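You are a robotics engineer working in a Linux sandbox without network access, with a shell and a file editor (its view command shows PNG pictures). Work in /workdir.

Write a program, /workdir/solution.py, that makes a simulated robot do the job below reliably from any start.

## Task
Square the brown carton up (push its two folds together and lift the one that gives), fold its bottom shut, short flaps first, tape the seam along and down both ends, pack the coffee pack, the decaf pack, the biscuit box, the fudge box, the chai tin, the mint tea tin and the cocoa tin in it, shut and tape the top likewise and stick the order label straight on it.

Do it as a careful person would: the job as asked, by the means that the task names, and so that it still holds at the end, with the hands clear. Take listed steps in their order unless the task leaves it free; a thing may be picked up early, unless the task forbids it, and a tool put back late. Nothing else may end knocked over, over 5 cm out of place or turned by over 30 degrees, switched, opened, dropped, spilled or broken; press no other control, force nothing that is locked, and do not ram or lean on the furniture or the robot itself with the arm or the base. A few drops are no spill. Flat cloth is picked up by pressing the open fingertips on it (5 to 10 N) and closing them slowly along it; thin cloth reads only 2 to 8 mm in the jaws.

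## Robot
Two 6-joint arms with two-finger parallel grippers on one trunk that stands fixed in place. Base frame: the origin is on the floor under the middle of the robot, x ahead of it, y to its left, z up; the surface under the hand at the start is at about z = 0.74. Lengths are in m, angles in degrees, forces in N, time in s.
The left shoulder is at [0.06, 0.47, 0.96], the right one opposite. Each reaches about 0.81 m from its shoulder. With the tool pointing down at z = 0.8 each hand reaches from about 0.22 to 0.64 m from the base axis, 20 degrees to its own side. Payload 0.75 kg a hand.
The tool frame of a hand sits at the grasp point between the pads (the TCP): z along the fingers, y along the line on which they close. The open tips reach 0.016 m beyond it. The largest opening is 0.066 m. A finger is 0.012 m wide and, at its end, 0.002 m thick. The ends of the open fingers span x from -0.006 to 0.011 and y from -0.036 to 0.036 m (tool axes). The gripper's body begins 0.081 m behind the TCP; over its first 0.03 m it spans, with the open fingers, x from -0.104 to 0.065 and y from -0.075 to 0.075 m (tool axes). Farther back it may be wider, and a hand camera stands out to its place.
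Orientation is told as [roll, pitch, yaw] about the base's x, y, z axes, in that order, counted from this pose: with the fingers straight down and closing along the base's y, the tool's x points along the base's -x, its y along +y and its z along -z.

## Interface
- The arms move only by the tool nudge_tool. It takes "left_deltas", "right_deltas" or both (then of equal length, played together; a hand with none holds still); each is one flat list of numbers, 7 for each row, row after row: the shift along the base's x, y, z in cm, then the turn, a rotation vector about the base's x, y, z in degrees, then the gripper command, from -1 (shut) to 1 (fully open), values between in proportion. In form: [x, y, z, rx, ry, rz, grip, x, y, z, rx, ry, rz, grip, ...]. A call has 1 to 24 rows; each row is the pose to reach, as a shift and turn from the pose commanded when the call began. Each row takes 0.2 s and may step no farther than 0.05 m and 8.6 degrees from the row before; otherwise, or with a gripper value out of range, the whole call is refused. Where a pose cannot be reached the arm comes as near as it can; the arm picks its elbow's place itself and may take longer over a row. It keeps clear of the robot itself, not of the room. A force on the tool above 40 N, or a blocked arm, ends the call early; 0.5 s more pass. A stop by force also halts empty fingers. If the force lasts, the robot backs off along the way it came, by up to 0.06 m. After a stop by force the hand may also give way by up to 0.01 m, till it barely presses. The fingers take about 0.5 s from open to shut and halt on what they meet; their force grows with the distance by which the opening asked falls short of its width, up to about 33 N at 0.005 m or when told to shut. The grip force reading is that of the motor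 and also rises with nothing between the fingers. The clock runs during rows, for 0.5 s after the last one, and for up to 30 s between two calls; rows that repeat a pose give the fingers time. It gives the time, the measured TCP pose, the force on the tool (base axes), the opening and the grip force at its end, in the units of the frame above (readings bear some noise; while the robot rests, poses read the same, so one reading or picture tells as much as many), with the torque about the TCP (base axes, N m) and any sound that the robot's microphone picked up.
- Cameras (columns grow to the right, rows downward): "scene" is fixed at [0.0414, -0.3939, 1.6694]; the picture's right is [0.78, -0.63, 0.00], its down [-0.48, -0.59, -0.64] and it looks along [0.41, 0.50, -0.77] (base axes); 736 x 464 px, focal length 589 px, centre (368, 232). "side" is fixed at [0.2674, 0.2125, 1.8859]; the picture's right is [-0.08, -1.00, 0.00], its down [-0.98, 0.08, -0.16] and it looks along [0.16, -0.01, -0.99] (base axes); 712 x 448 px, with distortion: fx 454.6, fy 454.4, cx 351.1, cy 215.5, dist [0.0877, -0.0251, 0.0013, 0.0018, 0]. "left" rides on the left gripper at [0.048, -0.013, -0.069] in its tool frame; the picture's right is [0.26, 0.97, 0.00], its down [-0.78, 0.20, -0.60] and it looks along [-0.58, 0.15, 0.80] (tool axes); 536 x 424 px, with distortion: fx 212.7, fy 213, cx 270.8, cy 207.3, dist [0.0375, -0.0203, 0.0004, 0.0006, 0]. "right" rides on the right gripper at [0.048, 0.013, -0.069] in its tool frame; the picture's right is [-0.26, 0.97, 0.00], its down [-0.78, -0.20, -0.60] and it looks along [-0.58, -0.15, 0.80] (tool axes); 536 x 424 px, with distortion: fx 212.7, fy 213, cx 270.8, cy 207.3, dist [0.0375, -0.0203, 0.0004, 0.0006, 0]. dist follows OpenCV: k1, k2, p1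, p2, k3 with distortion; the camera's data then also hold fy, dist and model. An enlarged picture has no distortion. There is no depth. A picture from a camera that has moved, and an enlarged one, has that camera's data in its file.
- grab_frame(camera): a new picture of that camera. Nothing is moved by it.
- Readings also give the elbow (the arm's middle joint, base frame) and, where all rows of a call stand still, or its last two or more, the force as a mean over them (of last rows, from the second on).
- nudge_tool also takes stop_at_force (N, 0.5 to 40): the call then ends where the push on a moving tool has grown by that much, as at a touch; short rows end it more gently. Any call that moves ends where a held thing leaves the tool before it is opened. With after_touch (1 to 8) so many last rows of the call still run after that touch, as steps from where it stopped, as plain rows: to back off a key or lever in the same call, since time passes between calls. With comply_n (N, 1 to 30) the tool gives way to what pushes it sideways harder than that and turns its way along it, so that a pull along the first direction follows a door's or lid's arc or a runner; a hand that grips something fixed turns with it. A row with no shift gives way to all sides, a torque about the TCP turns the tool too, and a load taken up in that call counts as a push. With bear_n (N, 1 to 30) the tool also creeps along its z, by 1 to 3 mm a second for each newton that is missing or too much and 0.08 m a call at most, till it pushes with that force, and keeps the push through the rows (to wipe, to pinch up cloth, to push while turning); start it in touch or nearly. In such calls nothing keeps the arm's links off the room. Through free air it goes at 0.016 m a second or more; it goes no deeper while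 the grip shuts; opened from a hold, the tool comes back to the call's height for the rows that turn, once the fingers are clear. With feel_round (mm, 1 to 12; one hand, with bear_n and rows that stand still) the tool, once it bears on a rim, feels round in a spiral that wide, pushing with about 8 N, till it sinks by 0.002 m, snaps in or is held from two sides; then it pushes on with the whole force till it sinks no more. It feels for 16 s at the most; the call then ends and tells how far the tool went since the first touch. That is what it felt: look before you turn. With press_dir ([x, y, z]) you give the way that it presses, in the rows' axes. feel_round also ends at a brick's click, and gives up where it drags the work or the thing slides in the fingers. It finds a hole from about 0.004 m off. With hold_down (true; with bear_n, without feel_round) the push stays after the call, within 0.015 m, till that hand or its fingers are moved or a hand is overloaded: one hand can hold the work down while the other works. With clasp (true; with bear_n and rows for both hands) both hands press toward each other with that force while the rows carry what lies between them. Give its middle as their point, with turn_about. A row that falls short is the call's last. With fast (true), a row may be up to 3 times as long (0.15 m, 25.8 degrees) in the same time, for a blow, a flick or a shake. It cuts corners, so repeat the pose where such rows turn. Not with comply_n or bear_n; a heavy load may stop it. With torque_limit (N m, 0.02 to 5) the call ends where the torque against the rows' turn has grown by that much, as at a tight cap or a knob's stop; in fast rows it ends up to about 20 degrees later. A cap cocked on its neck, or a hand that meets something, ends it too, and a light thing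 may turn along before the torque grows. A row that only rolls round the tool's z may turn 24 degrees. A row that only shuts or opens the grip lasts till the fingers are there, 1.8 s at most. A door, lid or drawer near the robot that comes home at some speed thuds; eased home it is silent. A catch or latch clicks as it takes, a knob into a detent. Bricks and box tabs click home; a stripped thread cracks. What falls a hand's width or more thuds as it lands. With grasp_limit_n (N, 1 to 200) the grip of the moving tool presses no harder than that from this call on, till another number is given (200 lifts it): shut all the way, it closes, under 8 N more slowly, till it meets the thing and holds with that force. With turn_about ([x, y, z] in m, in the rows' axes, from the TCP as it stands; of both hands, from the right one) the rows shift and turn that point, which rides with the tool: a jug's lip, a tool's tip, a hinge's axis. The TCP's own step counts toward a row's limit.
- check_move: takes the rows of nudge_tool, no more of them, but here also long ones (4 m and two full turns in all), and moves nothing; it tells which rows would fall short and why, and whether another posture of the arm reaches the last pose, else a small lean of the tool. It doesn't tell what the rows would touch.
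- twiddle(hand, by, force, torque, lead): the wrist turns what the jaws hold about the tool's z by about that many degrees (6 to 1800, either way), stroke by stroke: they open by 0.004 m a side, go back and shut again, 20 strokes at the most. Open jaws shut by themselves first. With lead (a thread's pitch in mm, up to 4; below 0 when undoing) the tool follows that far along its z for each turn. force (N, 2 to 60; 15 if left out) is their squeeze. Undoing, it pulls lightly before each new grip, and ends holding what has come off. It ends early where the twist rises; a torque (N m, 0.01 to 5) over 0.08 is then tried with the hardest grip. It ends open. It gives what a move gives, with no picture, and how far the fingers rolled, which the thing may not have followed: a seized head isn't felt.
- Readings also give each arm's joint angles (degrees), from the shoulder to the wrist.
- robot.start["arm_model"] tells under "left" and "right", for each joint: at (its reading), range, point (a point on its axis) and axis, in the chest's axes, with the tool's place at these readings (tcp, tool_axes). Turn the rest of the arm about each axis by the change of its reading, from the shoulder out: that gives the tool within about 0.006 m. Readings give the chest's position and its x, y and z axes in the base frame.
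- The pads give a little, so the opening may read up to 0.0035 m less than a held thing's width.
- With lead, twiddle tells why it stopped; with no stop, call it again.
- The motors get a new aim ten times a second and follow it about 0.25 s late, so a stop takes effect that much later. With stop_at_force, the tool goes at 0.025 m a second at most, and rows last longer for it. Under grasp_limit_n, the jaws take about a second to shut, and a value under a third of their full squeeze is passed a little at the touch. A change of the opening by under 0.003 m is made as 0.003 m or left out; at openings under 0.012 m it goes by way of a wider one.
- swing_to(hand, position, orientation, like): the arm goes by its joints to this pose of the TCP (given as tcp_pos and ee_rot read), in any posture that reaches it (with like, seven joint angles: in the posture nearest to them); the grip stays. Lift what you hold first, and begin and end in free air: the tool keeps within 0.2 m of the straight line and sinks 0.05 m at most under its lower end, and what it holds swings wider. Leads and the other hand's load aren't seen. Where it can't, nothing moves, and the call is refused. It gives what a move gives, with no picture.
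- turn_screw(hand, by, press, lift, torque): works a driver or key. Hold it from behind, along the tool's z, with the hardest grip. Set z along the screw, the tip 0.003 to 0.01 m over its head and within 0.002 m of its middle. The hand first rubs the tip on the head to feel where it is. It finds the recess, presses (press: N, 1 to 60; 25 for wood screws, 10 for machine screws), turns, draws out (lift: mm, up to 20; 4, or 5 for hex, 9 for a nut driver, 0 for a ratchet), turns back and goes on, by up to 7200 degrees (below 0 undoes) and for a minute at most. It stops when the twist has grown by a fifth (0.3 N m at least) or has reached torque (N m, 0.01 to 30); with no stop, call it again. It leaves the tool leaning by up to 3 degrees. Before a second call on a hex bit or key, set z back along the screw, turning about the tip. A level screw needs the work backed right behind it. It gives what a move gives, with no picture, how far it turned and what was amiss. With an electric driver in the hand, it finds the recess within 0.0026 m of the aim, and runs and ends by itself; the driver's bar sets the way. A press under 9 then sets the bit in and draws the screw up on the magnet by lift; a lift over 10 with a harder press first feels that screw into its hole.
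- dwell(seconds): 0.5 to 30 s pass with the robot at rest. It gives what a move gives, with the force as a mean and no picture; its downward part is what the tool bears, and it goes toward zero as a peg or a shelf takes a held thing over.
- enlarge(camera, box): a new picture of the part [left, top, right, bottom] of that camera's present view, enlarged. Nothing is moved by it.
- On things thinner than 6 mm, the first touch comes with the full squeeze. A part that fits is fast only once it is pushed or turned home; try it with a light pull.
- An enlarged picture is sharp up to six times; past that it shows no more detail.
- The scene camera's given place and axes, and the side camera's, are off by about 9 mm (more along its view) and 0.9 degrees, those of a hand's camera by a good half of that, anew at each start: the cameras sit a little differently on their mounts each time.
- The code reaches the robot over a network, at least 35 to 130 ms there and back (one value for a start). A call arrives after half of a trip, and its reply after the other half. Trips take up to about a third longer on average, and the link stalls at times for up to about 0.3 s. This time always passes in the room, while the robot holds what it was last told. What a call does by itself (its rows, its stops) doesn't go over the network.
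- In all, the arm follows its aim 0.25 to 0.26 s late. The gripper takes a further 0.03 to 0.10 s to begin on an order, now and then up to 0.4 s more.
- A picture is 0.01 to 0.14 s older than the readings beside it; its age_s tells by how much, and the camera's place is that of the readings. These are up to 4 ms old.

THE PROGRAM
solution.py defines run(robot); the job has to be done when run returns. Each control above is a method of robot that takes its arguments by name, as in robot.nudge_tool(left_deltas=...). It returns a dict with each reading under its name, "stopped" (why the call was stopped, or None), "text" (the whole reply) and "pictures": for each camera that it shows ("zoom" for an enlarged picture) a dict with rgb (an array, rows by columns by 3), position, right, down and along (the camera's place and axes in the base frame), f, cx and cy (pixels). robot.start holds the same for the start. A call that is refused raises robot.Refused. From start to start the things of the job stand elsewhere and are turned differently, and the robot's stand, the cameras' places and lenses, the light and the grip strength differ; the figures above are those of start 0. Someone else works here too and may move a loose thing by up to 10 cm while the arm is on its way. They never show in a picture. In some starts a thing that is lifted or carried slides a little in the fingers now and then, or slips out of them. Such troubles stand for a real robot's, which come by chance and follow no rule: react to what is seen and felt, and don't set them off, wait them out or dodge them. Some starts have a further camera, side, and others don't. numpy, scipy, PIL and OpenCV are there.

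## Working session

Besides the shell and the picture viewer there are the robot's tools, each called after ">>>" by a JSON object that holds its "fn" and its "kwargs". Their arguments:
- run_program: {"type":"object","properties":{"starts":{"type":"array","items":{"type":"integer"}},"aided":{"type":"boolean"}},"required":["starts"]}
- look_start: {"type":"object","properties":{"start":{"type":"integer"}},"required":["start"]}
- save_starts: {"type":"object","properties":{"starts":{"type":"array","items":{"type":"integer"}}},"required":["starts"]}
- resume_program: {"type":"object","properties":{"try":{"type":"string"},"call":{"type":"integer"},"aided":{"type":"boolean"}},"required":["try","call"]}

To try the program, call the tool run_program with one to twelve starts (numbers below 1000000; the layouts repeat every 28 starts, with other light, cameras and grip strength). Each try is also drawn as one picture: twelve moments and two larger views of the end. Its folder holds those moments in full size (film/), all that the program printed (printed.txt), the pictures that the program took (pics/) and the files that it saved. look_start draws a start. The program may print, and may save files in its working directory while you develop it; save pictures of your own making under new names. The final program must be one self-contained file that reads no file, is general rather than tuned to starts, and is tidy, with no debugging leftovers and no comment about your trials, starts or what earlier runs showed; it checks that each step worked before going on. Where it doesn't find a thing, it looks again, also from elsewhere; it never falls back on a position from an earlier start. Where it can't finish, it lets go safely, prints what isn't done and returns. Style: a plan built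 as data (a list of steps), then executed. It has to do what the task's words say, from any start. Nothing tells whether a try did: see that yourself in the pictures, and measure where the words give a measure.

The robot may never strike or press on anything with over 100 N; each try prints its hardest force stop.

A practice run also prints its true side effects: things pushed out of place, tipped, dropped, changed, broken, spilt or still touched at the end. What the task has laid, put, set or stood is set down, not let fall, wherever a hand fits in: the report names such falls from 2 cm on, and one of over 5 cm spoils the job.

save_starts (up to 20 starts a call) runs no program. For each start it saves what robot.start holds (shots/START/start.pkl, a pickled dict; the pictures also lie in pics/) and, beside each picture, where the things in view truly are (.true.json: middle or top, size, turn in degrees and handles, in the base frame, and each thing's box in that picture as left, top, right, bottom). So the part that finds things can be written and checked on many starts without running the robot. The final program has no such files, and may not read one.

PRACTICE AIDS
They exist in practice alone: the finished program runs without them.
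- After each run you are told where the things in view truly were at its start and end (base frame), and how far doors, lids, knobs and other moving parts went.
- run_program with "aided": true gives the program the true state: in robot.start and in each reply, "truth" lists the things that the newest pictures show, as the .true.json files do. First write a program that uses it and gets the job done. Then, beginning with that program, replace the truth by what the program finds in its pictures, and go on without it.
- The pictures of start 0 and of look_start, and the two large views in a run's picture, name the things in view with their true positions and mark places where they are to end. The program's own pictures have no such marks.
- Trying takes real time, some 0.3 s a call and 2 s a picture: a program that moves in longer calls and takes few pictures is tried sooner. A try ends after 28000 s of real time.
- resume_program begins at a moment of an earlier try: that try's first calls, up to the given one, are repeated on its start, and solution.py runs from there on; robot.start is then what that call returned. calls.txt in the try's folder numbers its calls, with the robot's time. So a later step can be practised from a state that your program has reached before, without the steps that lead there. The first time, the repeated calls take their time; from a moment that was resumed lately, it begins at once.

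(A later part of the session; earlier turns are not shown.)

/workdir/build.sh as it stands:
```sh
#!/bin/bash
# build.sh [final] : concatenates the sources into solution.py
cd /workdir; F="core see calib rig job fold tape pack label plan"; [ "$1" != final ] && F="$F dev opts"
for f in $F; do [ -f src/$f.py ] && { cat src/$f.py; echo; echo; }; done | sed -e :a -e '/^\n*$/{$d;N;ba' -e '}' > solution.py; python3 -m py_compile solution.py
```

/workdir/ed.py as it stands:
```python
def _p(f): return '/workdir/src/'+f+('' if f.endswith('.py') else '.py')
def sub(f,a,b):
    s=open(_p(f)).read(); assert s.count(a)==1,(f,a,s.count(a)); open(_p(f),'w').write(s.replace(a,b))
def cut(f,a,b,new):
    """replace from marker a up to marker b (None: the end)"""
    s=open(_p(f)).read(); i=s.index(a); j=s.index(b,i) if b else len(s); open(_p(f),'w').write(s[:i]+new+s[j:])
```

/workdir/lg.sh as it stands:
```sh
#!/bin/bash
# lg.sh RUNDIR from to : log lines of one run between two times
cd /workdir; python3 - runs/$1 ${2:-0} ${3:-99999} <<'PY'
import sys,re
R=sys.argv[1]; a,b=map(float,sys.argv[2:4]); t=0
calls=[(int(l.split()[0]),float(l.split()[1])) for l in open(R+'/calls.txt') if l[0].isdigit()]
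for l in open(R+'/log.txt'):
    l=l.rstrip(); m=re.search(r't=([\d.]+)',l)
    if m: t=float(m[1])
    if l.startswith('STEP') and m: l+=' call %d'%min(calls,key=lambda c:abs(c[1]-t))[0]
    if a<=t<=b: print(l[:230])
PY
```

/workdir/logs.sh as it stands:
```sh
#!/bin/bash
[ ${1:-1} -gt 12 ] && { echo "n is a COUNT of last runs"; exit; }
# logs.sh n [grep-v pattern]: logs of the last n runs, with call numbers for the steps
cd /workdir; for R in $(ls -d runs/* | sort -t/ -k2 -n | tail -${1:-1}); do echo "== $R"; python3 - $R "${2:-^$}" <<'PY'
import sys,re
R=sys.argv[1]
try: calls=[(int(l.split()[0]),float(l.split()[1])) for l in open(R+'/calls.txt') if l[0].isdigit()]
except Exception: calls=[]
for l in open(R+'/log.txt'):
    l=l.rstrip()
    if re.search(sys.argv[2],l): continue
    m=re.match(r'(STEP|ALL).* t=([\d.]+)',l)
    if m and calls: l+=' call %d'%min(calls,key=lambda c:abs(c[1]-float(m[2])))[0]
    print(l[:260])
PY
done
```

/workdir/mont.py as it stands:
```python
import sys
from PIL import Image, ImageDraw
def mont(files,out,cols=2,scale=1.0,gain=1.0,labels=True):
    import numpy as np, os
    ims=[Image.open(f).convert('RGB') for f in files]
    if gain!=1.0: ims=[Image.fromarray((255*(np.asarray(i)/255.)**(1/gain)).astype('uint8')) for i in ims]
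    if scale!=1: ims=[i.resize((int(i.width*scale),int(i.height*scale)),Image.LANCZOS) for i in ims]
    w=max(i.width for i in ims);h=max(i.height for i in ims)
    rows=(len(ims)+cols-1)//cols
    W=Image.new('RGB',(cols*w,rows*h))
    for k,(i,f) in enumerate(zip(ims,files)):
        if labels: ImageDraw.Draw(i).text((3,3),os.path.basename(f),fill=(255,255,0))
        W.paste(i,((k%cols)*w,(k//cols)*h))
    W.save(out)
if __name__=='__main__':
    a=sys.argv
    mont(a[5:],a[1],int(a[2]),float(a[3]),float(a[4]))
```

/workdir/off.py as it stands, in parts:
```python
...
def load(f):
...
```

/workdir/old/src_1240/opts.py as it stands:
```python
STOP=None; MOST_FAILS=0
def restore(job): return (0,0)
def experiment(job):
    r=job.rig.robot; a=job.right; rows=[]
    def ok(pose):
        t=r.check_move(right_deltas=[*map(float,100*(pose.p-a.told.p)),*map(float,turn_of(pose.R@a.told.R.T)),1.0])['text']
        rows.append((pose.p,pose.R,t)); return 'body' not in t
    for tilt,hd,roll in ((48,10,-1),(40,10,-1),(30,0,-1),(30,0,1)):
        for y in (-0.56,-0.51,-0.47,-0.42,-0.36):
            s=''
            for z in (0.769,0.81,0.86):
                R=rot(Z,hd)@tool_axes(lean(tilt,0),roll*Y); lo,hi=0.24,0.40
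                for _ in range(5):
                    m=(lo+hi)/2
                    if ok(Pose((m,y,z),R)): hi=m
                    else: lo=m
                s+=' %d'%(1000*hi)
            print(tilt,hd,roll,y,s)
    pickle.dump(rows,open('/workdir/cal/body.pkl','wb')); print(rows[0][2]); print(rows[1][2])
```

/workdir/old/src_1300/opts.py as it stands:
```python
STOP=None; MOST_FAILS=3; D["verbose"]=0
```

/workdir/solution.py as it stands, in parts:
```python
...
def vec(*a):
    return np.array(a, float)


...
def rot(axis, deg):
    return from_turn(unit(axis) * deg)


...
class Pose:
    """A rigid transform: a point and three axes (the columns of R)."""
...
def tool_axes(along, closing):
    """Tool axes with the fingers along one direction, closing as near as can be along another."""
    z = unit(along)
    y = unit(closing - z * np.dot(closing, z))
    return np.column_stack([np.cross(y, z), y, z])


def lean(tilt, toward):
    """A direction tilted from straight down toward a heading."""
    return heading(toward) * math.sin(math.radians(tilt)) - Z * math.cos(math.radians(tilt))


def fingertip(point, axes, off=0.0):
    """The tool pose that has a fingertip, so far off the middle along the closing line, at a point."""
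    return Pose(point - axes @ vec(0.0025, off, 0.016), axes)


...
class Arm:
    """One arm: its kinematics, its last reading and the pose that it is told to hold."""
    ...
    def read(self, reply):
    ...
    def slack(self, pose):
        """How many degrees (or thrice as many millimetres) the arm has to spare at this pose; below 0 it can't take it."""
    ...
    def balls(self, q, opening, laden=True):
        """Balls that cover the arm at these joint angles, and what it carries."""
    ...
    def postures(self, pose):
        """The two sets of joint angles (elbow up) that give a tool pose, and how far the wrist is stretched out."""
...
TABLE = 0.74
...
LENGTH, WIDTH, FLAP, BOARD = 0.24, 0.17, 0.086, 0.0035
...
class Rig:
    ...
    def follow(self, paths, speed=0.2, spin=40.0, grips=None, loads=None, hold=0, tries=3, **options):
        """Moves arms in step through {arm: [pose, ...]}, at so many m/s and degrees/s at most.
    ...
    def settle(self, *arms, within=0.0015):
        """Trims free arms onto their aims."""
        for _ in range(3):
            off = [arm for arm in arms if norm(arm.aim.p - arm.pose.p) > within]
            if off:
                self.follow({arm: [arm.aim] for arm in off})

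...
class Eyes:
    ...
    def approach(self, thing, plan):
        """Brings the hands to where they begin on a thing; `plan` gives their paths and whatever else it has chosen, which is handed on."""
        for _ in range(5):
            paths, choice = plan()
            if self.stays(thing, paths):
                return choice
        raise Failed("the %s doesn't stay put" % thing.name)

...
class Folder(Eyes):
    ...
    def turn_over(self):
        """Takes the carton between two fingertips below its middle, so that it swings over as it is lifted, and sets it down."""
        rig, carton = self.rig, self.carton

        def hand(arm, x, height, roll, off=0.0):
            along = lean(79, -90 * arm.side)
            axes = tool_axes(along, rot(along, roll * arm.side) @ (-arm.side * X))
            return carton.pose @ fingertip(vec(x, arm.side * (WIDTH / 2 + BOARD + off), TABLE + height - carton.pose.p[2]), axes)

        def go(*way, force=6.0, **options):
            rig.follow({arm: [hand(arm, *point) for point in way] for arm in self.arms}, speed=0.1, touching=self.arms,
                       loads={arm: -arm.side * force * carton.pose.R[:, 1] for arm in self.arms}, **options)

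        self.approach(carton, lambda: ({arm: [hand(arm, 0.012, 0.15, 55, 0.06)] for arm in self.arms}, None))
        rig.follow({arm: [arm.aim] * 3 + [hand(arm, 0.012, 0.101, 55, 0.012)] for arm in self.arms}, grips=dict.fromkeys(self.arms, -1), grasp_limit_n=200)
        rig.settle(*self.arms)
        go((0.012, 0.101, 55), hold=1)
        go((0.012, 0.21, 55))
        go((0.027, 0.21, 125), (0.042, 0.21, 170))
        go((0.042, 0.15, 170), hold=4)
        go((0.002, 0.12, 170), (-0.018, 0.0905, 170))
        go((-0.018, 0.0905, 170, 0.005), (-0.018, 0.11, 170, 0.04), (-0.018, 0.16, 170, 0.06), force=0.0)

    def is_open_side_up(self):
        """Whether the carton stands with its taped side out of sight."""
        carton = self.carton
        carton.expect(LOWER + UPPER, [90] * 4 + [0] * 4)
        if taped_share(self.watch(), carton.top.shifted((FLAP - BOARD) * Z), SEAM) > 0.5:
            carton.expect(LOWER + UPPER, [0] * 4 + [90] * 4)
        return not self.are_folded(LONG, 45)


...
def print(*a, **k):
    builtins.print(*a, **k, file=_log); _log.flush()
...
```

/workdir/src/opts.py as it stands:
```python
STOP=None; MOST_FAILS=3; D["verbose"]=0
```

```bash
cd /workdir; cat src/tape.py; ./lg.sh 167_start10 300 352
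```

```text
# ---------------------------------------------------------------- the job: taping

GUN_HANDLE = vec(-0.052, -0.017, 0.029)
GUN_GRIP = Pose(GUN_HANDLE, tool_axes(lean(48, 0), -Y))
ROLLER = 0.012  # its radius
TAIL = 0.043  # how far the tape goes down each end


class HeldGun(Thing):
    """The gun in a hand; its state is how far it has slid and turned in the fingers."""

    def __init__(self, gun, arm):
        super().__init__(gun.name, gun.parts, gun.blocks)
        self.gun, self.arm = gun, arm
        self.arrange(np.zeros(6))

    def arrange(self, state):
        self.state = np.array(state, float)
        self.arm.carry(self.gun, GUN_GRIP.inv() @ Pose(GUN_HANDLE + state[:3], from_turn(state[3:])) @ Pose(-GUN_HANDLE))
        self.pose = self.arm.pose @ self.arm.in_hand

    def hand_for(self, top, x, z, pitch):
        """The tool pose that has the gun upright over the seam, nose down by a pitch, with its roller at x, z."""
        return top @ Pose((x, 0, z), rot(Y, pitch) @ rot(X, 90)) @ Pose(-self.gun.contact) @ self.arm.in_hand.inv()


class Taper(Folder):
    """Works the tape gun."""

    def over_gun(self, pose):
        """The hand's poses, by height, over its pose at the lying gun; a little askew or ahead if the arm is cramped."""
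        options = []
        for twist, ahead in product(range(-12, 13, 2), (0, 0.005, 0.01, 0.015)):
            over = lambda height, low=pose.turned(Z, twist).shifted(ahead * X): low.shifted(height * Z)
            options.append((less(ease(self.right, [over(0.09), over(0)], enough=4), abs(twist) / 5 + ahead / 0.008), over))
        return best_of(options, "reach the gun")

    def take_gun(self):
        rig, right, gun = self.rig, self.right, self.gun
        over = lambda height: self.over_gun(gun.pose @ GUN_GRIP)(height)
        self.approach(gun, lambda: ({right: [over(0.09), over(0.05)]}, None))
        rig.move(right, over(0.03), grip=jaws(0.052), speed=0.1)
        rig.move(right, over(0.0), speed=0.08)
        if not 0.017 < rig.grip(right, 0, hold=4, grasp_limit_n=200) < 0.027:
            raise Failed("the gun's handle isn't between the fingers")
        self.held, gun.on_table = HeldGun(gun, right), False
        rig.push(right, right.aim.shifted(0.08 * Z), speed=0.1)
        self.check_gun()

    def check_gun(self):
        """Sees how far the gun has slid and swung in the fingers."""
        views, held, fits = [self.rig.look(self.right)], self.held, []
        known = held.state
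        for slide in (0, 0.008, -0.008, 0.016):
            for swing in (0, 7, -7, -14):
                held.arrange(known + vec(slide, 0, 0, 0, swing, 0))
                fits.append((refine(views, held, (0.01, 0.001, 0.005, 1.5, 8, 2)), held.state))
        fit, state = max(fits, key=lambda fit: fit[0])
        held.arrange(state if fit > 0.5 else known)
        if fit <= 0.5:
            raise Failed("the gun isn't in the hand as it should be")

    def put_gun(self):
        """Lays the gun back where it was found."""
        rig, right, gun = self.rig, self.right, self.gun
        over = lambda height: self.over_gun(gun.pose @ Pose(-self.held.state[0] * X) @ GUN_GRIP)(height)
        for _ in range(3):
            if gun.on_table and np.all(np.abs(wrap(gun.state - self.gun_home)) < (0.03, 0.025, 18)):
                return
            if gun.on_table:
                self.take_gun()
            gun.arrange(self.gun_home)
            rig.travel({right: [over(0.06)]}, speed=0.15, spin=30)
            self.check_gun()
            rig.move(right, over(0.018), speed=0.1)
            rig.settle(right, within=0.003)
            self.set_down(right, over(0.002), 0.052)
            rig.move(right, right.aim.shifted(0.07 * Z), grip=1)
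            if not self.confirm(gun, [rig.look(right)]):
                self.find(gun)
        raise Failed("the gun isn't back in its place")

    def roll(self, way, normal=Z, force=0.0, trim=0.0):
        """Rolls the gun through points (x, z, pitch) on a face of the carton, steering it onto the middle and, on a wall, to its height.

        The load is trimmed by up to so many newtons to keep up the force.
        """
        rig, left, right, top = self.rig, self.left, self.right, self.carton.top
        for point in way:
            push = -(force + self.extra) * top.R @ normal
            rig.follow({right: [self.held.hand_for(top, *point).shifted(top.R @ self.veer)], left: [self.holding]}, speed=0.06, spin=25,
                       touching=self.arms, loads={right: push, left: -16 * Z - 0.3 * push * vec(1, 1, 0)})
            self.extra = np.clip(self.extra + 0.5 * (force - right.felt() @ top.R @ normal), -0.4 * trim, trim)
            miss = (top.inv() @ right.pose @ right.contact - point[1] * Z) * vec(0, 1, abs(normal[0]))
            self.veer = np.clip(self.veer - 0.6 * miss, -0.012, 0.012)

    def ease_off(self, point):
        self.extra, self.veer = 0.0, np.zeros(3)
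        self.roll([point])

    def hop(self, *way):
        """Takes the gun through the air to its next face."""
        self.extra, self.veer = 0.0, np.zeros(3)
        self.rig.move(self.right, *[self.held.hand_for(self.carton.top, *point) for point in way], speed=0.08, spin=25)
        self.check_gun()
        self.rig.move(self.right, self.held.hand_for(self.carton.top, *way[-1]))
        self.rig.settle(self.right, within=0.003)

    def tape(self):
        """Runs the tape up the far end, along the seam and down the near end, and cuts it there."""
        rig, left, right, top = self.rig, self.left, self.right, self.carton.top
        wall, along = LENGTH / 2 + BOARD + ROLLER, lambda *xs: [(x, ROLLER + BOARD / 2, np.interp(x, [-0.115, 0.115], [35, 60])) for x in xs]
        rig.travel({right: [self.held.hand_for(top, wall + 0.03, 0.0, 72)]}, speed=0.15, spin=30)
        self.hop((wall + 0.02, 0.008 - TAIL, 78))
        rig.sounds.clear()
        for force in (1, 2, 4, 6.5, 9, 9, 10.5, 12):
            self.roll([(wall, 0.004 - TAIL, 78)], X, force)
            if "rip" in rig.sounds:
                break
            self.check_gun()
        else:
            self.ease_off((wall + 0.02, 0.004 - TAIL, 78))
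            raise Failed("the tape doesn't take on the far end")
        self.roll([(wall, 0.006 - TAIL, 78), (wall, -0.024, 78), (wall, -0.008, 76)], X, max(force, 9))
        self.ease_off((wall + 0.002, -0.004, 74))
        self.hop((wall + 0.002, 0.022, 68), (0.112, 0.022, 60))
        self.roll(along(0.11, 0.11, 0.085, 0.06, 0.04), Z, 9, 6)
        self.holding = top @ fingertip(vec(-0.02, 0.062, 0), tool_axes(lean(45, -90), -X))
        rig.move(left, left.aim.shifted(0.02 * Z), self.holding.shifted(0.03 * Z + 0.02 * top.R[:, 1]), self.holding.shifted(0.012 * Z), speed=0.1)
        self.roll(along(0.04, 0.01, -0.02, -0.05, -0.08, -0.104), Z, 9, 6)
        self.ease_off((-0.116, 0.018, 34))
        self.hop((-wall - 0.012, 0.018, 33), (-wall - 0.012, -0.014, 30))
        self.roll([(-wall, z, 30) for z in (-0.014, -0.016, -0.028, 0.003 - TAIL)], -X, 7, 2)
        is_cut = lambda: rig.sounds[-1] == "snap"
        for pitch in (36, 42, 48, 54, 60, 66):
            if not is_cut():
                self.roll([(-wall, 0.007 - TAIL, pitch)], -X, 4)
        self.ease_off((-wall - 0.03, -TAIL, 50))
        rig.move(right, self.held.hand_for(top, -wall - 0.03, 0.04, 50), speed=0.1)
        if not is_cut():
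            raise Failed("the tape isn't cut")
        rig.move(left, left.aim.shifted(0.02 * Z), left.aim.back(0.08).shifted(0.03 * Z))

    def is_taped(self):
        """Whether the upper flaps lie shut, with tape along the seam and down both ends."""
        views, top = self.watch(), self.carton.top
        if not self.are_folded(LONG, 82) or taped_share(views, top, SEAM) < 0.85:
            return False
        for end in (1, -1):
            line = [(end * (LENGTH / 2 + BOARD), 0, z) for z in np.linspace(-0.012, -0.03, 7)]
            pose = self.rig.vantage(self.right, top @ line[3], [top @ vec(end * x, -y, z) for x, y, z in
                                                                ((0.25, 0.06, 0.12), (0.22, 0.1, 0.1), (0.2, 0.1, 0.16), (0.19, 0.15, 0.2))])
            if pose:
                self.rig.travel({self.right: [pose, pose]})
                views = [self.rig.look(self.right)]
            if taped_share(views, top, line) < 0.6:
                return False
        return True
STEP 6.0 turn_over  t=306.3 call 187
   FAILED t=350.7 | l p(231,59,1125) e(-2,-2,0) r1.0 F(1,-8,2) o66.0 | r p(257,-160,1137) e(-1,0,3) r0.9 F(3,6,3) o66.0
    est (395,-48,793) y-18 sh92 U(0,0,0,0) | err(38,-10,-71) -84.0 up(9,-4,0) phi88 bB=90 fB=90 lB=93
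turn the carton over: the carton isn't as it should be
turn the carton over: the carton isn't as it should be
turn the carton over: the carton isn't as it should be
turn the carton over: the carton isn't as it should be
NOT DONE turn the carton over
```

```bash
cd /workdir; cat src/pack.py
```

```text
# ---------------------------------------------------------------- the job: packing

PACKING_YAW, FLOOR, WORK_RADIUS = -55, -0.0965, 0.165
SLOTS = {"coffee pack": (-0.055, 0.058), "decaf pack": (0.055, 0.058), "biscuit box": (-0.045, -0.058), "fudge box": (0.06, -0.058),
         "chai tin": (0.06, -0.003), "mint tea tin": (0, -0.003), "cocoa tin": (-0.06, -0.003)}


def way_down(pose):
    """The poses by which a hand comes to a good."""
    return [pose.back(0.08).shifted(0.025 * Z), pose.back(0.022).shifted(0.015 * Z), pose]


def pushed_round(item, end, side, angle):
    """A good's pose once a push on a long side, near an end, has turned it so far."""
    pivot = -end * X * (0.27 * norm(item.size[:2])) ** 2 / (item.size[0] / 2 - 0.011)
    return item.pose.turned(Z, -end * side * angle, item.pose @ pivot)


def way_round(item, end, side, angle, axes):
    """The poses by which shut fingers with these axes push a good round."""
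    def hand(share, off=0.0, up=0.0):
        pose = pushed_round(item, end, side, angle * share)
        off += 0.006 + max(0.0, 0.014 * side * pose.R[:, 1] @ axes[:, 2] / -axes[2, 2])
        return fingertip(pose @ (item.size * vec(end / 2, side / 2, 1) + vec(-0.011 * end, side * off, up - 0.014)), axes)
    return [hand(0, 0.01, 0.03).back(0.06), hand(0, 0.01, 0.025), hand(0, 0.01), *map(hand, np.linspace(0, 1, 5)), hand(1, 0.008, 0.02).back(0.05)]


def way_along(item, shift, axes):
    """The poses by which shut fingers with these axes draw a good along by its top."""
    hand = lambda share, up=0.0: fingertip(item.pose @ (Z * (item.size[2] + 0.002 + up)) + share * shift, axes)
    return [hand(0, 0.03).back(0.05), hand(0, 0.03), hand(0, 0.012), *map(hand, (0, 0, 0.5, 1)), hand(1, 0.03).back(0.03)]


def way_in(arm, top, item, grasp):
    """The best way of a good from above the carton into its slot, with its score; goods along a wall go in tilted."""
    (x, y), options = SLOTS[item.name], []
    row = round(y / 0.06)
    for yaw, tilt, dx in product((0, 180), (20, 24, 28) if row else (0,), (0, -0.008, 0.008)):
        slot = Pose((x + dx, y, FLOOR + 0.003), rot(Z, yaw)).turned(X, row * tilt, vec(0, y - row * item.size[1] / 2, FLOOR + 0.003))
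        hull = slot @ grasp @ HAND_HULL
        fit = (vec(LENGTH, WIDTH) / 2 - np.abs(hull[hull[:, 2] < FLAP + 0.012, :2])).min()
        if fit > 0.005:
            low = top @ slot @ grasp
            above = [low.shifted(0.22 * Z).turned(np.cross(low.p - arm.shoulder, Z), turn) for turn in (0, 10, 20, 30)]
            way = [next((pose for pose in above if arm.slack(pose) > 5), above[-1]), low.shifted(0.11 * Z), low]
            options.append((less(ease(arm, way, enough=6), abs(dx) / 0.01 + tilt / 15 - min(fit, 0.012) / 0.0015), way))
    return max((option for option in options if option[0] is not None), key=lambda option: option[0], default=None)


def packing_carton():
    """The carton as it is to stand for packing."""
    carton = Carton()
    carton.lying = False
    carton.arrange(np.r_[SPOT, PACKING_YAW, 90, np.full(4, 90), np.zeros(4)])
    return carton


class Packer(Taper):
    """Moves the goods."""

    def picks(self, item, blocks, pose=None):
        """The free ways to take a good by its long sides: (score, (arm, the good's turn that the grasp is told in, grasp))."""
        spare = 0.4 * (item.size[0] - item.size[1])
        for arm in self.arms:
            room = self.rig.clearance(arm, 0.064, blocks)
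            for along, tilt, yaw in product({0.0, -spare, spare}, (0, -12, 12, -24, 24, -33, 33, -41, 41, -48, 48), range(0, 360, item.period)):
                turn, grasp = Pose(R=rot(Z, yaw)), fingertip(vec(along, 0, item.size[2] - 0.018), tool_axes(lean(tilt, 0), Y))
                way = way_down((pose or item.pose) @ turn @ grasp)
                score = ease(arm, way[::-1]) and room(way[0]) > 0.01 and ease(arm, way[:0:-1], room, 8)
                if score:
                    yield score - abs(along) / 0.01 - 2 * (tilt / 30) ** 2, (arm, turn, grasp)

    def nudges(self, item, blocks):
        """The free ways to draw or turn a good on the table, best so that it can then be gripped: (score, (arm, way, force, its pose then))."""
        arm = min(self.arms, key=lambda arm: norm(item.pose.p - arm.shoulder))
        room, out = self.rig.clearance(arm, 0, blocks), math.degrees(math.atan2(*(item.pose.p - arm.shoulder)[1::-1]))
        shifts = [-length * heading(out + aside) for length, aside in product((0.05, 0.09, 0.13), (0, 30, -30, 55, -55))]
        moves = [(item.pose.shifted(shift), partial(way_along, item, shift), 2 * unit(shift) - 4 * Z, norm(shift) / 0.05) for shift in shifts]
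        moves += [(pushed_round(item, *manner), partial(way_round, item, *manner), np.zeros(3), 3 + manner[2] / 30)
                  for manner in product((1, -1), (1, -1), (25, 40, 55, 70))]
        for pose, way_for, force, cost in moves:
            gap = gap_to(blocks[1:], np.vstack([item.pose.toward(pose, share) @ item.balls[:, :3] for share in (0.5, 0.75, 1)]))
            then = sorted(score for score, _ in self.picks(item, blocks, pose)) if gap > 0.03 else []
            gain = then[-1] + min(len(then), 12) / 2 if then else -60 * norm(pose.p - arm.shoulder)
            for tilt, roll in product((15, 25, 33, 41), (1, -1)) if then or (gap > 0.03 and force.any()) else []:
                way = way_for(tool_axes(lean(tilt, out), roll * heading(out + 90)))
                score = ease(arm, way) and ease(arm, way, room, 6)
                if score:
                    yield score + gain + min(gap, 0.06) / 0.005 - tilt / 8 - cost, (arm, way, force, pose)

    def plan_packing(self, item, carton):
        """The best pick that takes a good straight into a carton, if there is one."""
        best = (-np.inf, None)
        for score, (arm, turn, grasp) in sorted(self.picks(item, self.obstacles(item, self.carton) + carton.bulk()), key=lambda pick: -pick[0]):
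            way = score + 14 > best[0] and way_in(arm, carton.top, item, grasp)
            if way and score + way[0] > best[0]:
                best = (score + way[0], (arm, turn, grasp))
        return best[1]

    def lift(self, item, choose):
        """Takes a good up by the pick that `choose` gives; gives the arm that has it."""
        rig = self.rig

        def plan():
            arm, turn, grasp = pick = choose()
            self.stand_back(rig.other(arm))
            return {arm: way_down(item.pose @ turn @ grasp)[:2]}, pick

        arm, turn, grasp = self.approach(item, plan)
        way = way_down(item.pose @ turn @ grasp)
        rig.move(arm, way[1], way[2], speed=0.08)
        if not -0.008 < rig.grip(arm, 0, hold=9, grasp_limit_n=12) - item.size[1] < 0.007:
            raise Failed("the %s isn't between the fingers" % item.name)
        item.on_table = False
        arm.carry(item, grasp.inv())
        rig.push(arm, way[1], way[0], speed=0.1)
        return arm

    def nudge(self, item):
        """Draws or turns a good with a fingertip to where it can be gripped."""
        rig = self.rig

        def plan():
            arm, way, force, pose = best_of(self.nudges(item, self.obstacles(item)), "reach the " + item.name)
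            self.stand_back(rig.other(arm))
            return {arm: way[:2]}, (arm, [item.pose.inv() @ hand for hand in way], force, pose)

        arm, way, force, pose = self.approach(item, plan)
        way = [item.pose @ hand for hand in way]
        rig.grip(arm, 0, grasp_limit_n=200)
        rig.move(arm, way[1], way[2], speed=0.06)
        rig.push(arm, *way[3:], load=[force * Z] + [force] * (len(way) - 5) + [np.zeros(3)], speed=0.04)
        item.arrange(place_of(pose))
        self.find(item)

    def spare_place(self, arm, busy):
        """The hand's way to a free place, outside some circles, from where the good that it holds can be packed."""
        item, carton, blocks = arm.holds, self.carton, self.obstacles()[1:]
        room, came_from = self.rig.clearance(arm, 0.066, blocks), item.state
        busy = busy + [(SPOT, WORK_RADIUS + 0.06)] + [(carton.state[:2] + (0, y), 0.13) for y in (-0.3, 0.17) if carton.lying]
        spots = [vec(x, y, TABLE) for x in np.arange(0.29, 0.63, 0.025) for y in np.arange(-0.45, 0.56, 0.025)
                 if all(norm(at - (x, y)) > radius for at, radius in busy)]
        cost = lambda spot: (norm(spot[:2] - came_from[:2]) - 5 * min(gap_to(blocks, [spot]), 0.09)
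                             + 3 * max(0.55, min(norm((spot - other.shoulder)[:2]) for other in self.arms)))
        for spot in sorted(spots, key=cost)[:80]:
            for yaw in range(0, 360, 30):
                item.arrange([*spot[:2], yaw])
                way = way_down(item.pose @ arm.in_hand.inv())
                free = gap_to(blocks, item.pose @ item.balls[:, :3]) > 0.045 and ease(arm, way[::-1])
                if free and (ease(arm, way, room) or 0) > 7 and self.plan_packing(item, packing_carton()):
                    return way
        raise Failed("there is no place for the " + item.name)

    def put_aside(self, arm, *busy):
        way = self.spare_place(arm, list(busy))
        self.rig.travel({arm: way[:2]})
        self.rig.settle(arm)
        self.set_down(arm, way[2], 0.066)
        self.rig.move(arm, way[1], way[0], speed=0.12)

    def can_move(self, item, blocks):
        return any(self.picks(item, blocks)) or any(self.nudges(item, blocks))

    def fetch(self, item):
        """Brings a good to where it is out of the way and easier to pack from, or else the neighbour that hems it in."""
        busy = []
        if not self.can_move(item, self.obstacles(item)):
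            busy.append((item.state[:2], 0.25))
            near = sorted((other for other in self.goods.values() if other is not item and other.on_table and other.gap(item.state) < 0.2
                           and self.can_move(other, self.obstacles(other))), key=lambda other: other.gap(item.state))
            item = next((other for other in near if self.can_move(item, self.obstacles(item, other))), (near + [item])[0])
        if any(self.picks(item, self.obstacles(item))):
            self.put_aside(self.lift(item, lambda: best_of(self.picks(item, self.obstacles(item)), "take the " + item.name)), *busy)
        else:
            self.nudge(item)

    def in_the_way(self):
        """The goods that lie where the carton is to be worked on, or that no hand could get at once it stands there."""
        blocks = ROOM + packing_carton().bulk()
        return [item for item in self.goods.values() if item.gap(SPOT) < WORK_RADIUS or not self.can_move(item, blocks)]

    def make_room(self):
        for item in self.in_the_way():
            for _ in range(3):
                if item in self.in_the_way():
                    self.fetch(item)

    def has_room(self):
        return not self.in_the_way()

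    def pack(self, name):
        rig, item, carton = self.rig, self.goods[name], self.carton

        def choose():
            for _ in range(4):
                pick = self.plan_packing(item, carton)
                if pick:
                    return pick
                self.fetch(item)
            raise Failed("there is no way to pack the " + name)

        arm = self.lift(item, choose)
        way = way_in(arm, carton.top, item, arm.in_hand.inv())[1]
        rig.travel({arm: way[:1]})
        if not self.confirm(carton, [rig.look(rig.other(arm))]):
            raise Failed("the carton has moved")
        rig.move(arm, way[1], speed=0.12)
        rig.settle(arm)
        upright = (way[2] @ arm.in_hand).R[:, 2]
        self.set_down(arm, way[2], 0.066 if upright[2] < 0.99 else item.size[1] + 0.008, speed=0.08)
        item.on_table = False
        rig.push(arm, way[2].shifted(0.022 * upright), way[1], way[0], speed=0.12)

    def sees_inside(self, item):
        """Looks down into the carton for a good."""
        floor = self.carton.top @ Pose(FLOOR * Z)
        for arm in self.arms:
            for x, y, z in ((0, 0.01, 0.34), (-0.05, 0.04, 0.33), (0.03, 0.07, 0.33)):
                pose = self.rig.vantage(arm, floor.p, [floor.p + vec(x, y * arm.side, z)])
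                if pose:
                    self.rig.travel({arm: [pose, pose]}, grip=1)
                    views = [self.rig.look(arm)]
                    for area in (around(floor @ (*SLOTS[item.name], 0), 0.02), around(floor.p, 0.11)):
                        place, fit = search(views, item, area)
                        if fit > 0.4 and np.all(np.abs(floor.inv() @ vec(*place[:2], TABLE))[:2] < (LENGTH / 2 - 0.01, WIDTH / 2 - 0.01)):
                            return True
            self.stand_back(arm)
        return False

    def is_packed(self, name):
        """Looks for a good where it was left, in the carton or on the table, and if it isn't seen there, in the other place."""
        item = self.goods[name]
        here, there = (self.seek, self.sees_inside) if item.on_table else (self.sees_inside, self.seek)
        if not here(item) and there(item):
            item.on_table = not item.on_table
        return not item.on_table
```

```bash
cd /workdir; echo 'STOP=(6,1); MOST_FAILS=0; D["trace"]=3; D["snaps"]=1' > src/opts.py; ./build.sh; tail -1 solution.py
```

```text
STOP=(6,1); MOST_FAILS=0; D["trace"]=3; D["snaps"]=1
```

>>> {"fn": "resume_program", "kwargs": {"try": "167_start10", "call": 187, "aided": true}}

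```text
start 10: the program ran to its end; ended at 345 s after 75 calls; force stops 0; side effects: none; picture: runs/168_start10/film.png
truly, at the start (base frame, m): brown carton middle [0.45, 0.115, 0.742], turned -90.0 degrees; coffee pack middle [0.318, 0.311, 0.757], turned 126.0 degrees; brown carton inside top [0.405, 0.115, 0.828], turned -90.0 degrees; decaf pack middle [0.425, 0.33, 0.757], turned -92.0 degrees; biscuit box middle [0.677, 0.221, 0.755], turned -89.0 degrees; fudge box middle [0.663, 0.393, 0.754], turned -169.0 degrees; chai tin middle [0.341, 0.417, 0.758], turned -91.0 degrees; mint tea tin middle [0.512, 0.537, 0.758], turned -115.0 degrees; cocoa tin middle [0.43, 0.463, 0.758], turned -116.0 degrees; order label middle [0.695, -0.27, 0.815], turned -90.0 degrees; brown carton back bottom flap middle [0.356, -0.055, 0.752], turned to 0.0 degrees (shut 90.0, open 0.0); brown carton front bottom flap middle [0.356, 0.115, 0.742], turned to 0.0 degrees (shut 90.0, open 0.0); brown carton left bottom flap middle [0.36, 0.15, 0.749], turned to 0.0 degrees (shut 90.0, open 0.0); brown carton back wall middle [0.45, -0.055, 0.752], turned to 178.0 degrees (shut 90.0, open 0.0); brown carton left wall middle [0.45, 0.15, 0.749], turned to 2.0 degrees (shut 90.0, open 0.0); brown carton back top flap middle [0.544, -0.055, 0.752], turned to 0.0 degrees (shut 90.0, open 0.0)
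truly, at the end (base frame, m): brown carton middle [0.389, 0.053, 0.863], turned -110.0 degrees; coffee pack middle [0.319, 0.325, 0.757], turned 130.0 degrees; decaf pack middle [0.425, 0.33, 0.757], turned -92.0 degrees; biscuit box middle [0.677, 0.221, 0.755], turned -89.0 degrees; fudge box middle [0.663, 0.393, 0.754], turned -169.0 degrees; chai tin middle [0.341, 0.417, 0.758], turned -91.0 degrees; mint tea tin middle [0.512, 0.537, 0.758], turned -115.0 degrees; cocoa tin middle [0.43, 0.463, 0.758], turned -116.0 degrees; order label middle [0.695, -0.27, 0.815], turned -90.0 degrees; brown carton back wall middle [0.329, -0.111, 0.864], turned to 92.2 degrees (shut 90.0, open 0.0); brown carton back top flap middle [0.417, -0.143, 0.864], turned to -0.2 degrees (shut 90.0, open 0.0); brown carton front top flap middle [0.477, 0.02, 0.863], turned to 1.0 degrees (shut 90.0, open 0.0); brown carton front bottom flap middle [0.327, 0.029, 0.865], turned to 90.3 degrees (shut 90.0, open 0.0); brown carton back bottom flap middle [0.297, -0.053, 0.862], turned to 90.2 degrees (shut 90.0, open 0.0); brown carton left bottom flap middle [0.318, -0.009, 0.942], turned to 92.0 degrees (shut 90.0, open 0.0); brown carton left wall middle [0.361, -0.025, 0.985], turned to 87.8 degrees (shut 90.0, open 0.0)
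truly, parts that move: brown carton back bottom flap turns from 90 (shut) to 0 (open) degrees: 0 at the start, -2 to 90.4 on the way, 90.2 at the end; brown carton front bottom flap turns from 90 (shut) to 0 (open) degrees: 0 at the start, 0 to 90.4 on the way, 90.3 at the end; brown carton left bottom flap turns from 90 (shut) to 0 (open) degrees: 0 at the start, 0 to 155.3 on the way, 92 at the end; brown carton back wall turns from 90 (shut) to 0 (open) degrees: 178 at the start, 45 to 178 on the way, 92.2 at the end; brown carton left wall turns from 90 (shut) to 0 (open) degrees: 2 at the start, 2 to 135 on the way, 87.8 at the end; brown carton back top flap turns from 90 (shut) to 0 (open) degrees: 0 at the start, -1 to 2 on the way, -0.2 at the end; brown carton front top flap turns from 90 (shut) to 0 (open) degrees: 0 at the start, 0 to 2.7 on the way, 1 at the end; brown carton left top flap turns from 90 (shut) to 0 (open) degrees: 0 at the start, 0 to 0 on the way, -0 at the end
```

```bash
cd /workdir; ./logs.sh 1; R=$(ls -d runs/* | sort -t/ -k2 -n | tail -1); python3 mont.py v/a.png 4 0.45 1 $R/s0*.png
```

```text
== runs/168_start10
resume (np.float64(0.0), (6, 0))
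STEP 6.0 turn_over  t=306.3 call 187
   t=321.3 l tip(438,36,842) e(4,4,1) F(0,9,3) r tip(379,-137,843) e(1,-1,2) F(-6,-9,5) box(405,-44,876) x(95,-30,0) phi88 bB=90 fB=90 lB=94
   t=323.0 l tip(437,38,889) e(3,5,-6) F(9,5,-5) r tip(376,-135,893) e(-1,0,-3) F(-2,-7,-8) box(403,-42,925) x(95,-32,0) phi88 bB=90 fB=90 lB=94
   t=324.6 l tip(440,37,943) e(6,5,-6) F(3,9,-4) r tip(377,-135,947) e(-1,0,-3) F(-4,-9,-7) box(405,-42,978) x(94,-34,1) phi88 bB=90 fB=90 lB=94
   t=326.2 l tip(445,36,950) e(7,5,0) F(-4,11,0) r tip(381,-135,946) e(-2,2,-3) F(-7,-9,-2) box(396,-40,975) x(86,-32,41) phi88 bB=90 fB=90 lB=94
   t=327.8 l tip(449,34,949) e(6,5,-1) F(-6,12,0) r tip(386,-137,946) e(0,1,-4) F(-7,-10,0) box(392,-37,964) x(64,-23,73) phi88 bB=90 fB=90 lB=94
   t=329.4 l tip(455,33,949) e(7,5,-1) F(-5,13,0) r tip(390,-138,946) e(-2,2,-4) F(-7,-8,0) box(393,-36,950) x(31,-11,94) phi88 fB=90 bB=90 lB=93
   t=330.9 l tip(462,31,949) e(7,5,-2) F(-5,12,0) r tip(396,-141,946) e(-3,2,-4) F(-9,-11,1) box(401,-38,935) x(-6,4,100) phi88 fB=90 bB=90 lB=93
   t=332.5 l tip(469,28,950) e(7,5,-1) F(-6,13,1) r tip(402,-143,947) e(-3,2,-3) F(-11,-11,4) box(413,-43,923) x(-40,18,90) phi88 fB=90 bB=90 lB=93
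   t=334.1 l tip(470,28,896) e(8,5,5) F(-1,8,3) r tip(407,-144,895) e(1,1,5) F(-7,-11,10) box(416,-44,872) x(-39,18,90) phi88 fB=90 bB=90 lB=92
   t=335.7 l tip(471,28,896) e(8,5,5) F(-1,7,5) r tip(407,-144,895) e(1,1,5) F(-6,-10,10) box(416,-44,872) x(-38,18,91) phi88 fB=90 bB=90 lB=92
   t=336.8 l tip(471,28,896) e(8,5,5) F(0,8,4) r tip(407,-143,895) e(1,1,5) F(-5,-9,9) box(416,-44,872) x(-38,18,91) phi88 fB=90 bB=90 lB=92
   t=338.4 l tip(433,40,868) e(9,4,7) F(12,2,1) r tip(373,-134,867) e(5,-2,7) F(1,-6,10) box(374,-32,864) x(1,4,100) phi88 fB=90 bB=90 lB=92
   t=339.8 l tip(414,46,842) e(8,4,10) F(5,5,8) r tip(354,-127,839) e(5,-1,8) F(-1,-6,10) box(364,-27,863) x(1,4,100) phi88 fB=90 bB=90
   t=341.6 l tip(409,59,835) e(-1,1,-3) F(5,0,-5) r tip(342,-141,837) e(-1,0,0) F(0,-2,-4) box(359,-29,863) x(1,4,100) phi88 fB=90 bB=90
   t=343.1 l tip(419,86,865) e(-1,0,-2) F(5,-1,-4) r tip(333,-169,867) e(-1,1,1) F(1,-2,-7) box(359,-29,864) x(1,4,100) phi88 fB=90 bB=90 lB=92
   t=344.6 l tip(423,99,900) e(-1,0,-1) F(2,1,-4) r tip(328,-181,902) e(-2,1,2) F(0,0,-7) box(359,-29,864) x(1,4,100) phi88 fB=90 bB=90 lB=92
STEP 6.1 stop t=344.6 call 257
```

View /workdir/v/a.png

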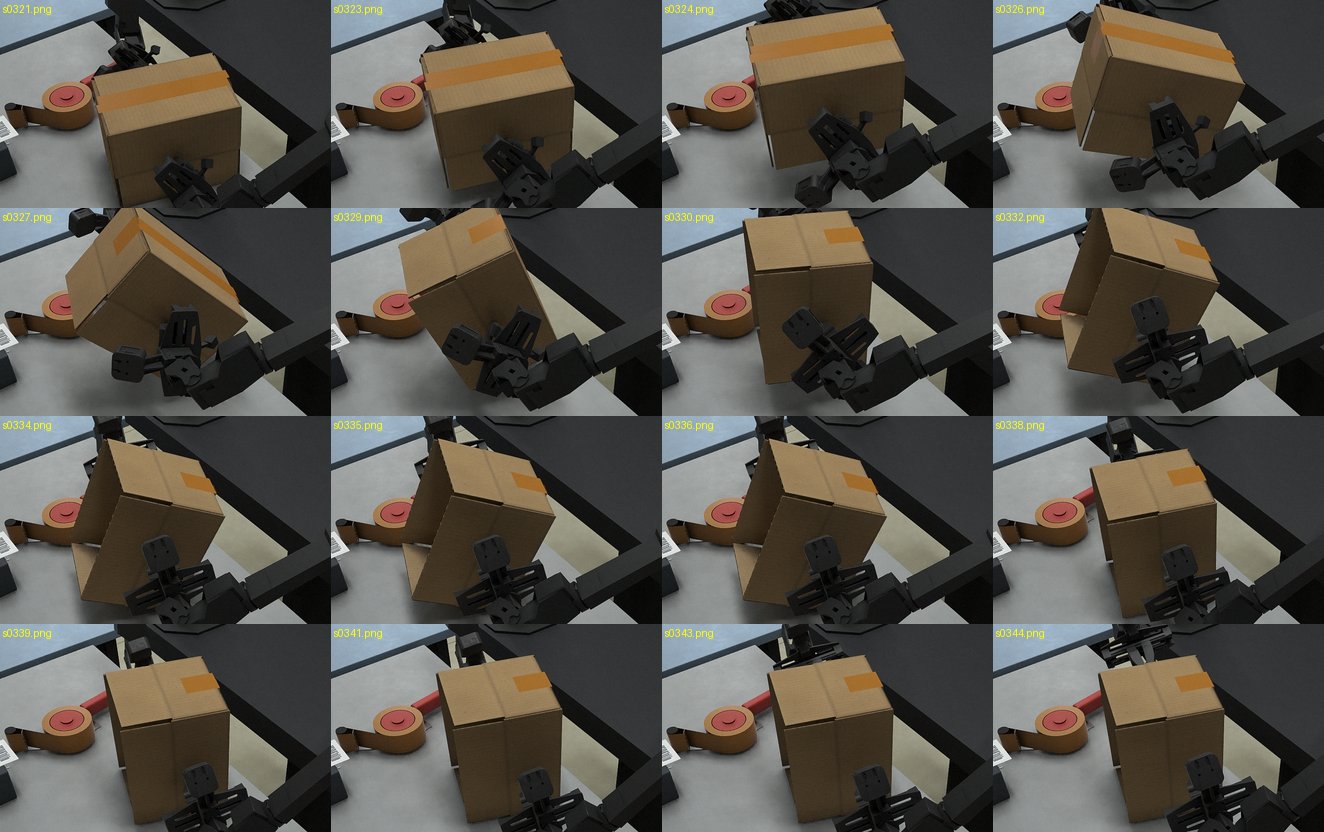

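```bash
cd /workdir; cat dry.py | head -40; cat > u17.py <<'E'
import pickle, numpy as np
exec(open('solution.py').read().split('# ================================================================ DEV')[0])
start=pickle.load(open('shots/0/start.pkl','rb'))
arms=[Arm('left',start),Arm('right',start)]
P=Pose((0.39,-0.05,0.876),rot(Z,-18))
def hand(arm,x,height,roll,off=0.0,tilt=79):
    along=lean(tilt,-90*arm.side); axes=tool_axes(along,rot(along,roll*arm.side)@(-arm.side*X))
    return P@fingertip(vec(x,arm.side*(WIDTH/2+BOARD+off),TABLE+height-P.p[2]),axes)
for x,h,off in ((0.012,0.101,0),(0.012,0.15,0.06),(0.012,0.21,0),(0.042,0.21,0),(0.042,0.15,0),(0.002,0.12,0),(-0.018,0.0905,0),(-0.018,0.16,0.06)):
    print(x,h)
    for arm in arms:
        s=''
        for roll in range(-20,261,20):
            p=hand(arm,x,h,roll,off); q=arm.postures(p)[0][0]; pts,r=arm.balls(q,0)
            s+=' %d:%d/%d/%d'%(roll,arm.slack(p),1000*((pts[:,2]-r).min()-TABLE),q[5])
        print('  ',arm.name[0],s)
E
./py u17.py
```

```text
from off import *
REC=[]
def play(self,rows,touching=(),**o):
    for a,own in rows.items():
        for pose,g,f in own: REC.append((a,pose,f,a in touching))
        a.aim,a.grip,a.load=own[-1]; a.pose=a.aim; a.joints=a.postures(a.pose)[0][0]; a.opening=0.033*(1+a.grip)+0.002
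Rig.play=play
def travel(self,paths,grip=None,**k):
    for a,p in paths.items(): play(self,{a:[(x,a.grip if grip is None else grip,np.zeros(3)) for x in p]})
Rig.travel=travel; Rig.wait=lambda s,t:None
Eyes.watch=lambda s,*a:None
def approach(s,t,plan):
    p,c=plan(); s.rig.travel(p,grip=1); return c
Eyes.approach=approach; Taper.check_gun=lambda s:None
Arm.felt=lambda s:-s.load
class Sounds(list):
    def __contains__(s,x): return True
    def __getitem__(s,i): return 'snap' if len([r for r in REC[-40:] if r[0] is R and abs(norm(r[2])-4)<0.5])>8 else 'rip'
rig.sounds=Sounds()
def amplify(a,pose):
    q=a.postures(pose)[0][0]; tool=a.chain(q)[2]; moved=[a.chain(q+s)[2] for s in np.degrees(1e-4)*np.eye(6)]
    J=np.hstack([np.array([m.p-tool.p for m in moved])/1e-4,np.radians([turn_of(m.R@tool.R.T) for m in moved])/1e-4])
    G=np.linalg.inv(J)[:3]*(JOINT_DRAG*JOINT_STIFFNESS)
    return max(norm(G@np.array(s)) for s in product((1,-1),repeat=6))
def report(f,every=3):
    REC.clear()
    try: f()
    except Failed as e: return 'FAILED %s'%e
    out=''
    for a in (L,R):
        P=[r for r in REC if r[0] is a][::every]
        if P:
            w=min(P,key=lambda r:a.slack(r[1])); T=[r for r in P if r[3]]
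            out+=' %s %s F%.0f'%(a.name[0],why(a,w[1]),max([amplify(a,r[1])+norm(r[2]) for r in T] or [0]))
    return out
carton.lying=False
0.012 0.101
   l  -20:16/14/67 0:15/9/47 20:15/14/27 40:15/28/7 60:15/48/-12 80:15/43/-31 100:15/44/-51 120:16/51/-71 140:16/58/-91 160:16/51/-111 180:16/49/-132 200:16/51/-152 220:2/58/-172 240:7/51/167 260:16/44/147
   r  -20:26/14/28 0:29/9/8 20:27/14/-11 40:26/28/-31 60:26/48/-50 80:28/43/-70 100:29/44/-90 120:27/51/-110 140:26/58/-130 160:24/51/-150 180:4/49/-170 200:5/51/169 220:25/58/149 240:17/51/128 260:15/44/108
0.012 0.15
   l  -20:23/63/70 0:23/58/50 20:23/63/30 40:23/77/10 60:23/97/-8 80:23/92/-28 100:23/93/-48 120:23/100/-68 140:23/107/-88 160:23/100/-108 180:24/98/-128 200:24/100/-149 220:5/107/-169 240:4/100/170 260:24/93/150
   r  -20:21/63/32 0:23/58/12 20:23/63/-6 40:25/77/-26 60:24/97/-46 80:22/92/-66 100:26/93/-86 120:27/100/-106 140:25/107/-126 160:23/100/-146 180:8/98/-166 200:1/100/173 220:21/107/153 240:23/100/133 260:18/93/113
0.012 0.21
   l  -20:29/123/79 0:29/118/59 20:29/123/39 40:29/137/19 60:29/157/0 80:29/152/-19 100:29/153/-39 120:29/160/-59 140:29/167/-79 160:29/160/-99 180:29/158/-119 200:29/160/-140 220:14/167/-160 240:-4/160/179 260:15/153/159
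   r  -20:29/123/46 0:32/118/26 20:33/123/6 40:31/137/-13 60:36/157/-33 80:35/152/-52 100:36/153/-72 120:37/160/-92 140:36/167/-112 160:37/160/-132 180:22/158/-152 200:2/160/-172 220:7/167/167 240:28/160/146 260:36/153/126
0.042 0.21
   l  -20:24/123/84 0:24/118/64 20:23/123/44 40:23/137/24 60:23/157/5 80:23/152/-14 100:23/153/-34 120:23/160/-54 140:24/167/-74 160:24/160/-94 180:24/158/-114 200:24/160/-134 220:19/167/-155 240:0/160/-175 260:10/153/164
   r  -20:39/123/49 0:38/118/29 20:38/123/10 40:40/137/-9 60:41/157/-29 80:39/152/-49 100:41/153/-69 120:43/160/-89 140:45/167/-109 160:41/160/-129 180:25/158/-149 200:5/160/-169 220:4/167/170 240:24/160/150 260:38/153/130
0.042 0.15
   l  -20:17/63/77 0:17/58/57 20:17/63/38 40:17/77/18 60:17/97/-1 80:17/92/-21 100:17/93/-41 120:17/100/-61 140:17/107/-81 160:17/100/-101 180:17/98/-121 200:18/100/-141 220:12/107/-162 240:-2/100/177 260:17/93/157
   r  -20:35/63/38 0:38/58/19 20:37/63/0 40:35/77/-20 60:36/97/-40 80:38/92/-60 100:39/93/-80 120:36/100/-100 140:35/107/-120 160:34/100/-140 180:14/98/-160 200:-4/100/179 220:15/107/159 240:32/100/139 260:25/93/119
0.002 0.12
   l  -20:20/33/67 0:19/28/47 20:19/33/27 40:19/47/7 60:19/67/-12 80:19/62/-32 100:19/63/-51 120:20/70/-71 140:20/77/-91 160:20/70/-112 180:20/68/-132 200:20/70/-152 220:2/77/-172 240:7/70/167 260:20/63/147
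   r  -20:23/33/29 0:26/28/10 20:25/33/-9 40:23/47/-29 60:23/67/-49 80:25/62/-69 100:28/63/-89 120:23/70/-109 140:22/77/-129 160:23/70/-149 180:5/68/-169 200:4/70/170 220:22/77/150 240:20/70/130 260:12/63/110
-0.018 0.0905
   l  -20:18/3/60 0:18/-1/40 20:18/3/21 40:18/17/1 60:18/38/-18 80:18/32/-38 100:18/33/-58 120:18/40/-78 140:18/48/-98 160:18/41/-118 180:19/38/-138 200:16/41/-158 220:-3/48/-178 240:14/40/160 260:19/33/140
   r  -20:16/3/24 0:19/-1/4 20:18/3/-15 40:16/17/-35 60:17/38/-55 80:19/32/-75 100:20/33/-94 120:17/40/-114 140:16/48/-134 160:17/41/-154 180:0/38/-174 200:10/41/164 220:15/48/144 240:13/40/124 260:6/33/104
-0.018 0.16
   l  -20:29/73/66 0:29/68/46 20:28/73/26 40:28/87/7 60:28/107/-12 80:28/102/-32 100:29/103/-52 120:29/110/-72 140:29/117/-92 160:29/110/-112 180:29/108/-132 200:22/110/-152 220:2/117/-172 240:8/110/166 260:28/103/146
   r  -20:13/73/31 0:16/68/11 20:17/73/-8 40:15/87/-28 60:20/107/-48 80:19/102/-67 100:19/103/-87 120:20/110/-107 140:20/117/-127 160:20/110/-147 180:7/108/-167 200:2/110/172 220:14/117/152 240:19/110/131 260:19/103/111
```

```bash
cd /workdir; cat > /tmp/e.py <<'E'
from ed import *
cut('fold','''        self.approach(carton, lambda: ({arm: [hand(arm, 0.012, 0.15, 55, 0.06)]''','''    def is_open_side_up''','''        self.approach(carton, lambda: ({arm: [hand(arm, 0.012, 0.15, -55, 0.06)] for arm in self.arms}, None))
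        rig.follow({arm: [arm.aim] * 3 + [hand(arm, 0.012, 0.101, -55, 0.012)] for arm in self.arms}, grips=dict.fromkeys(self.arms, -1), grasp_limit_n=200)
        rig.settle(*self.arms)
        go((0.012, 0.101, -55), hold=1)
        go((0.012, 0.21, -55))
        go((0.027, 0.21, 20), (0.042, 0.21, 90))
        go((0.042, 0.15, 90), hold=4)
        go((0.002, 0.12, 110), (-0.018, 0.0905, 130))
        go((-0.018, 0.0905, 130, 0.005), (-0.018, 0.11, 130, 0.04), (-0.018, 0.16, 130, 0.06), force=0.0)

''')
sub('fold','''"""Takes the carton between two fingertips below its middle, so that it swings over as it is lifted, and sets it down."""''','''"""Takes the carton between two fingertips below its middle, so that its weight helps as they roll it over, and sets it down."""''')
E
./py /tmp/e.py; echo 'STOP=(6,1); MOST_FAILS=0; D["trace"]=4' > src/opts.py; ./build.sh; grep -c "0.101, -55" solution.py
```

```text
2
```

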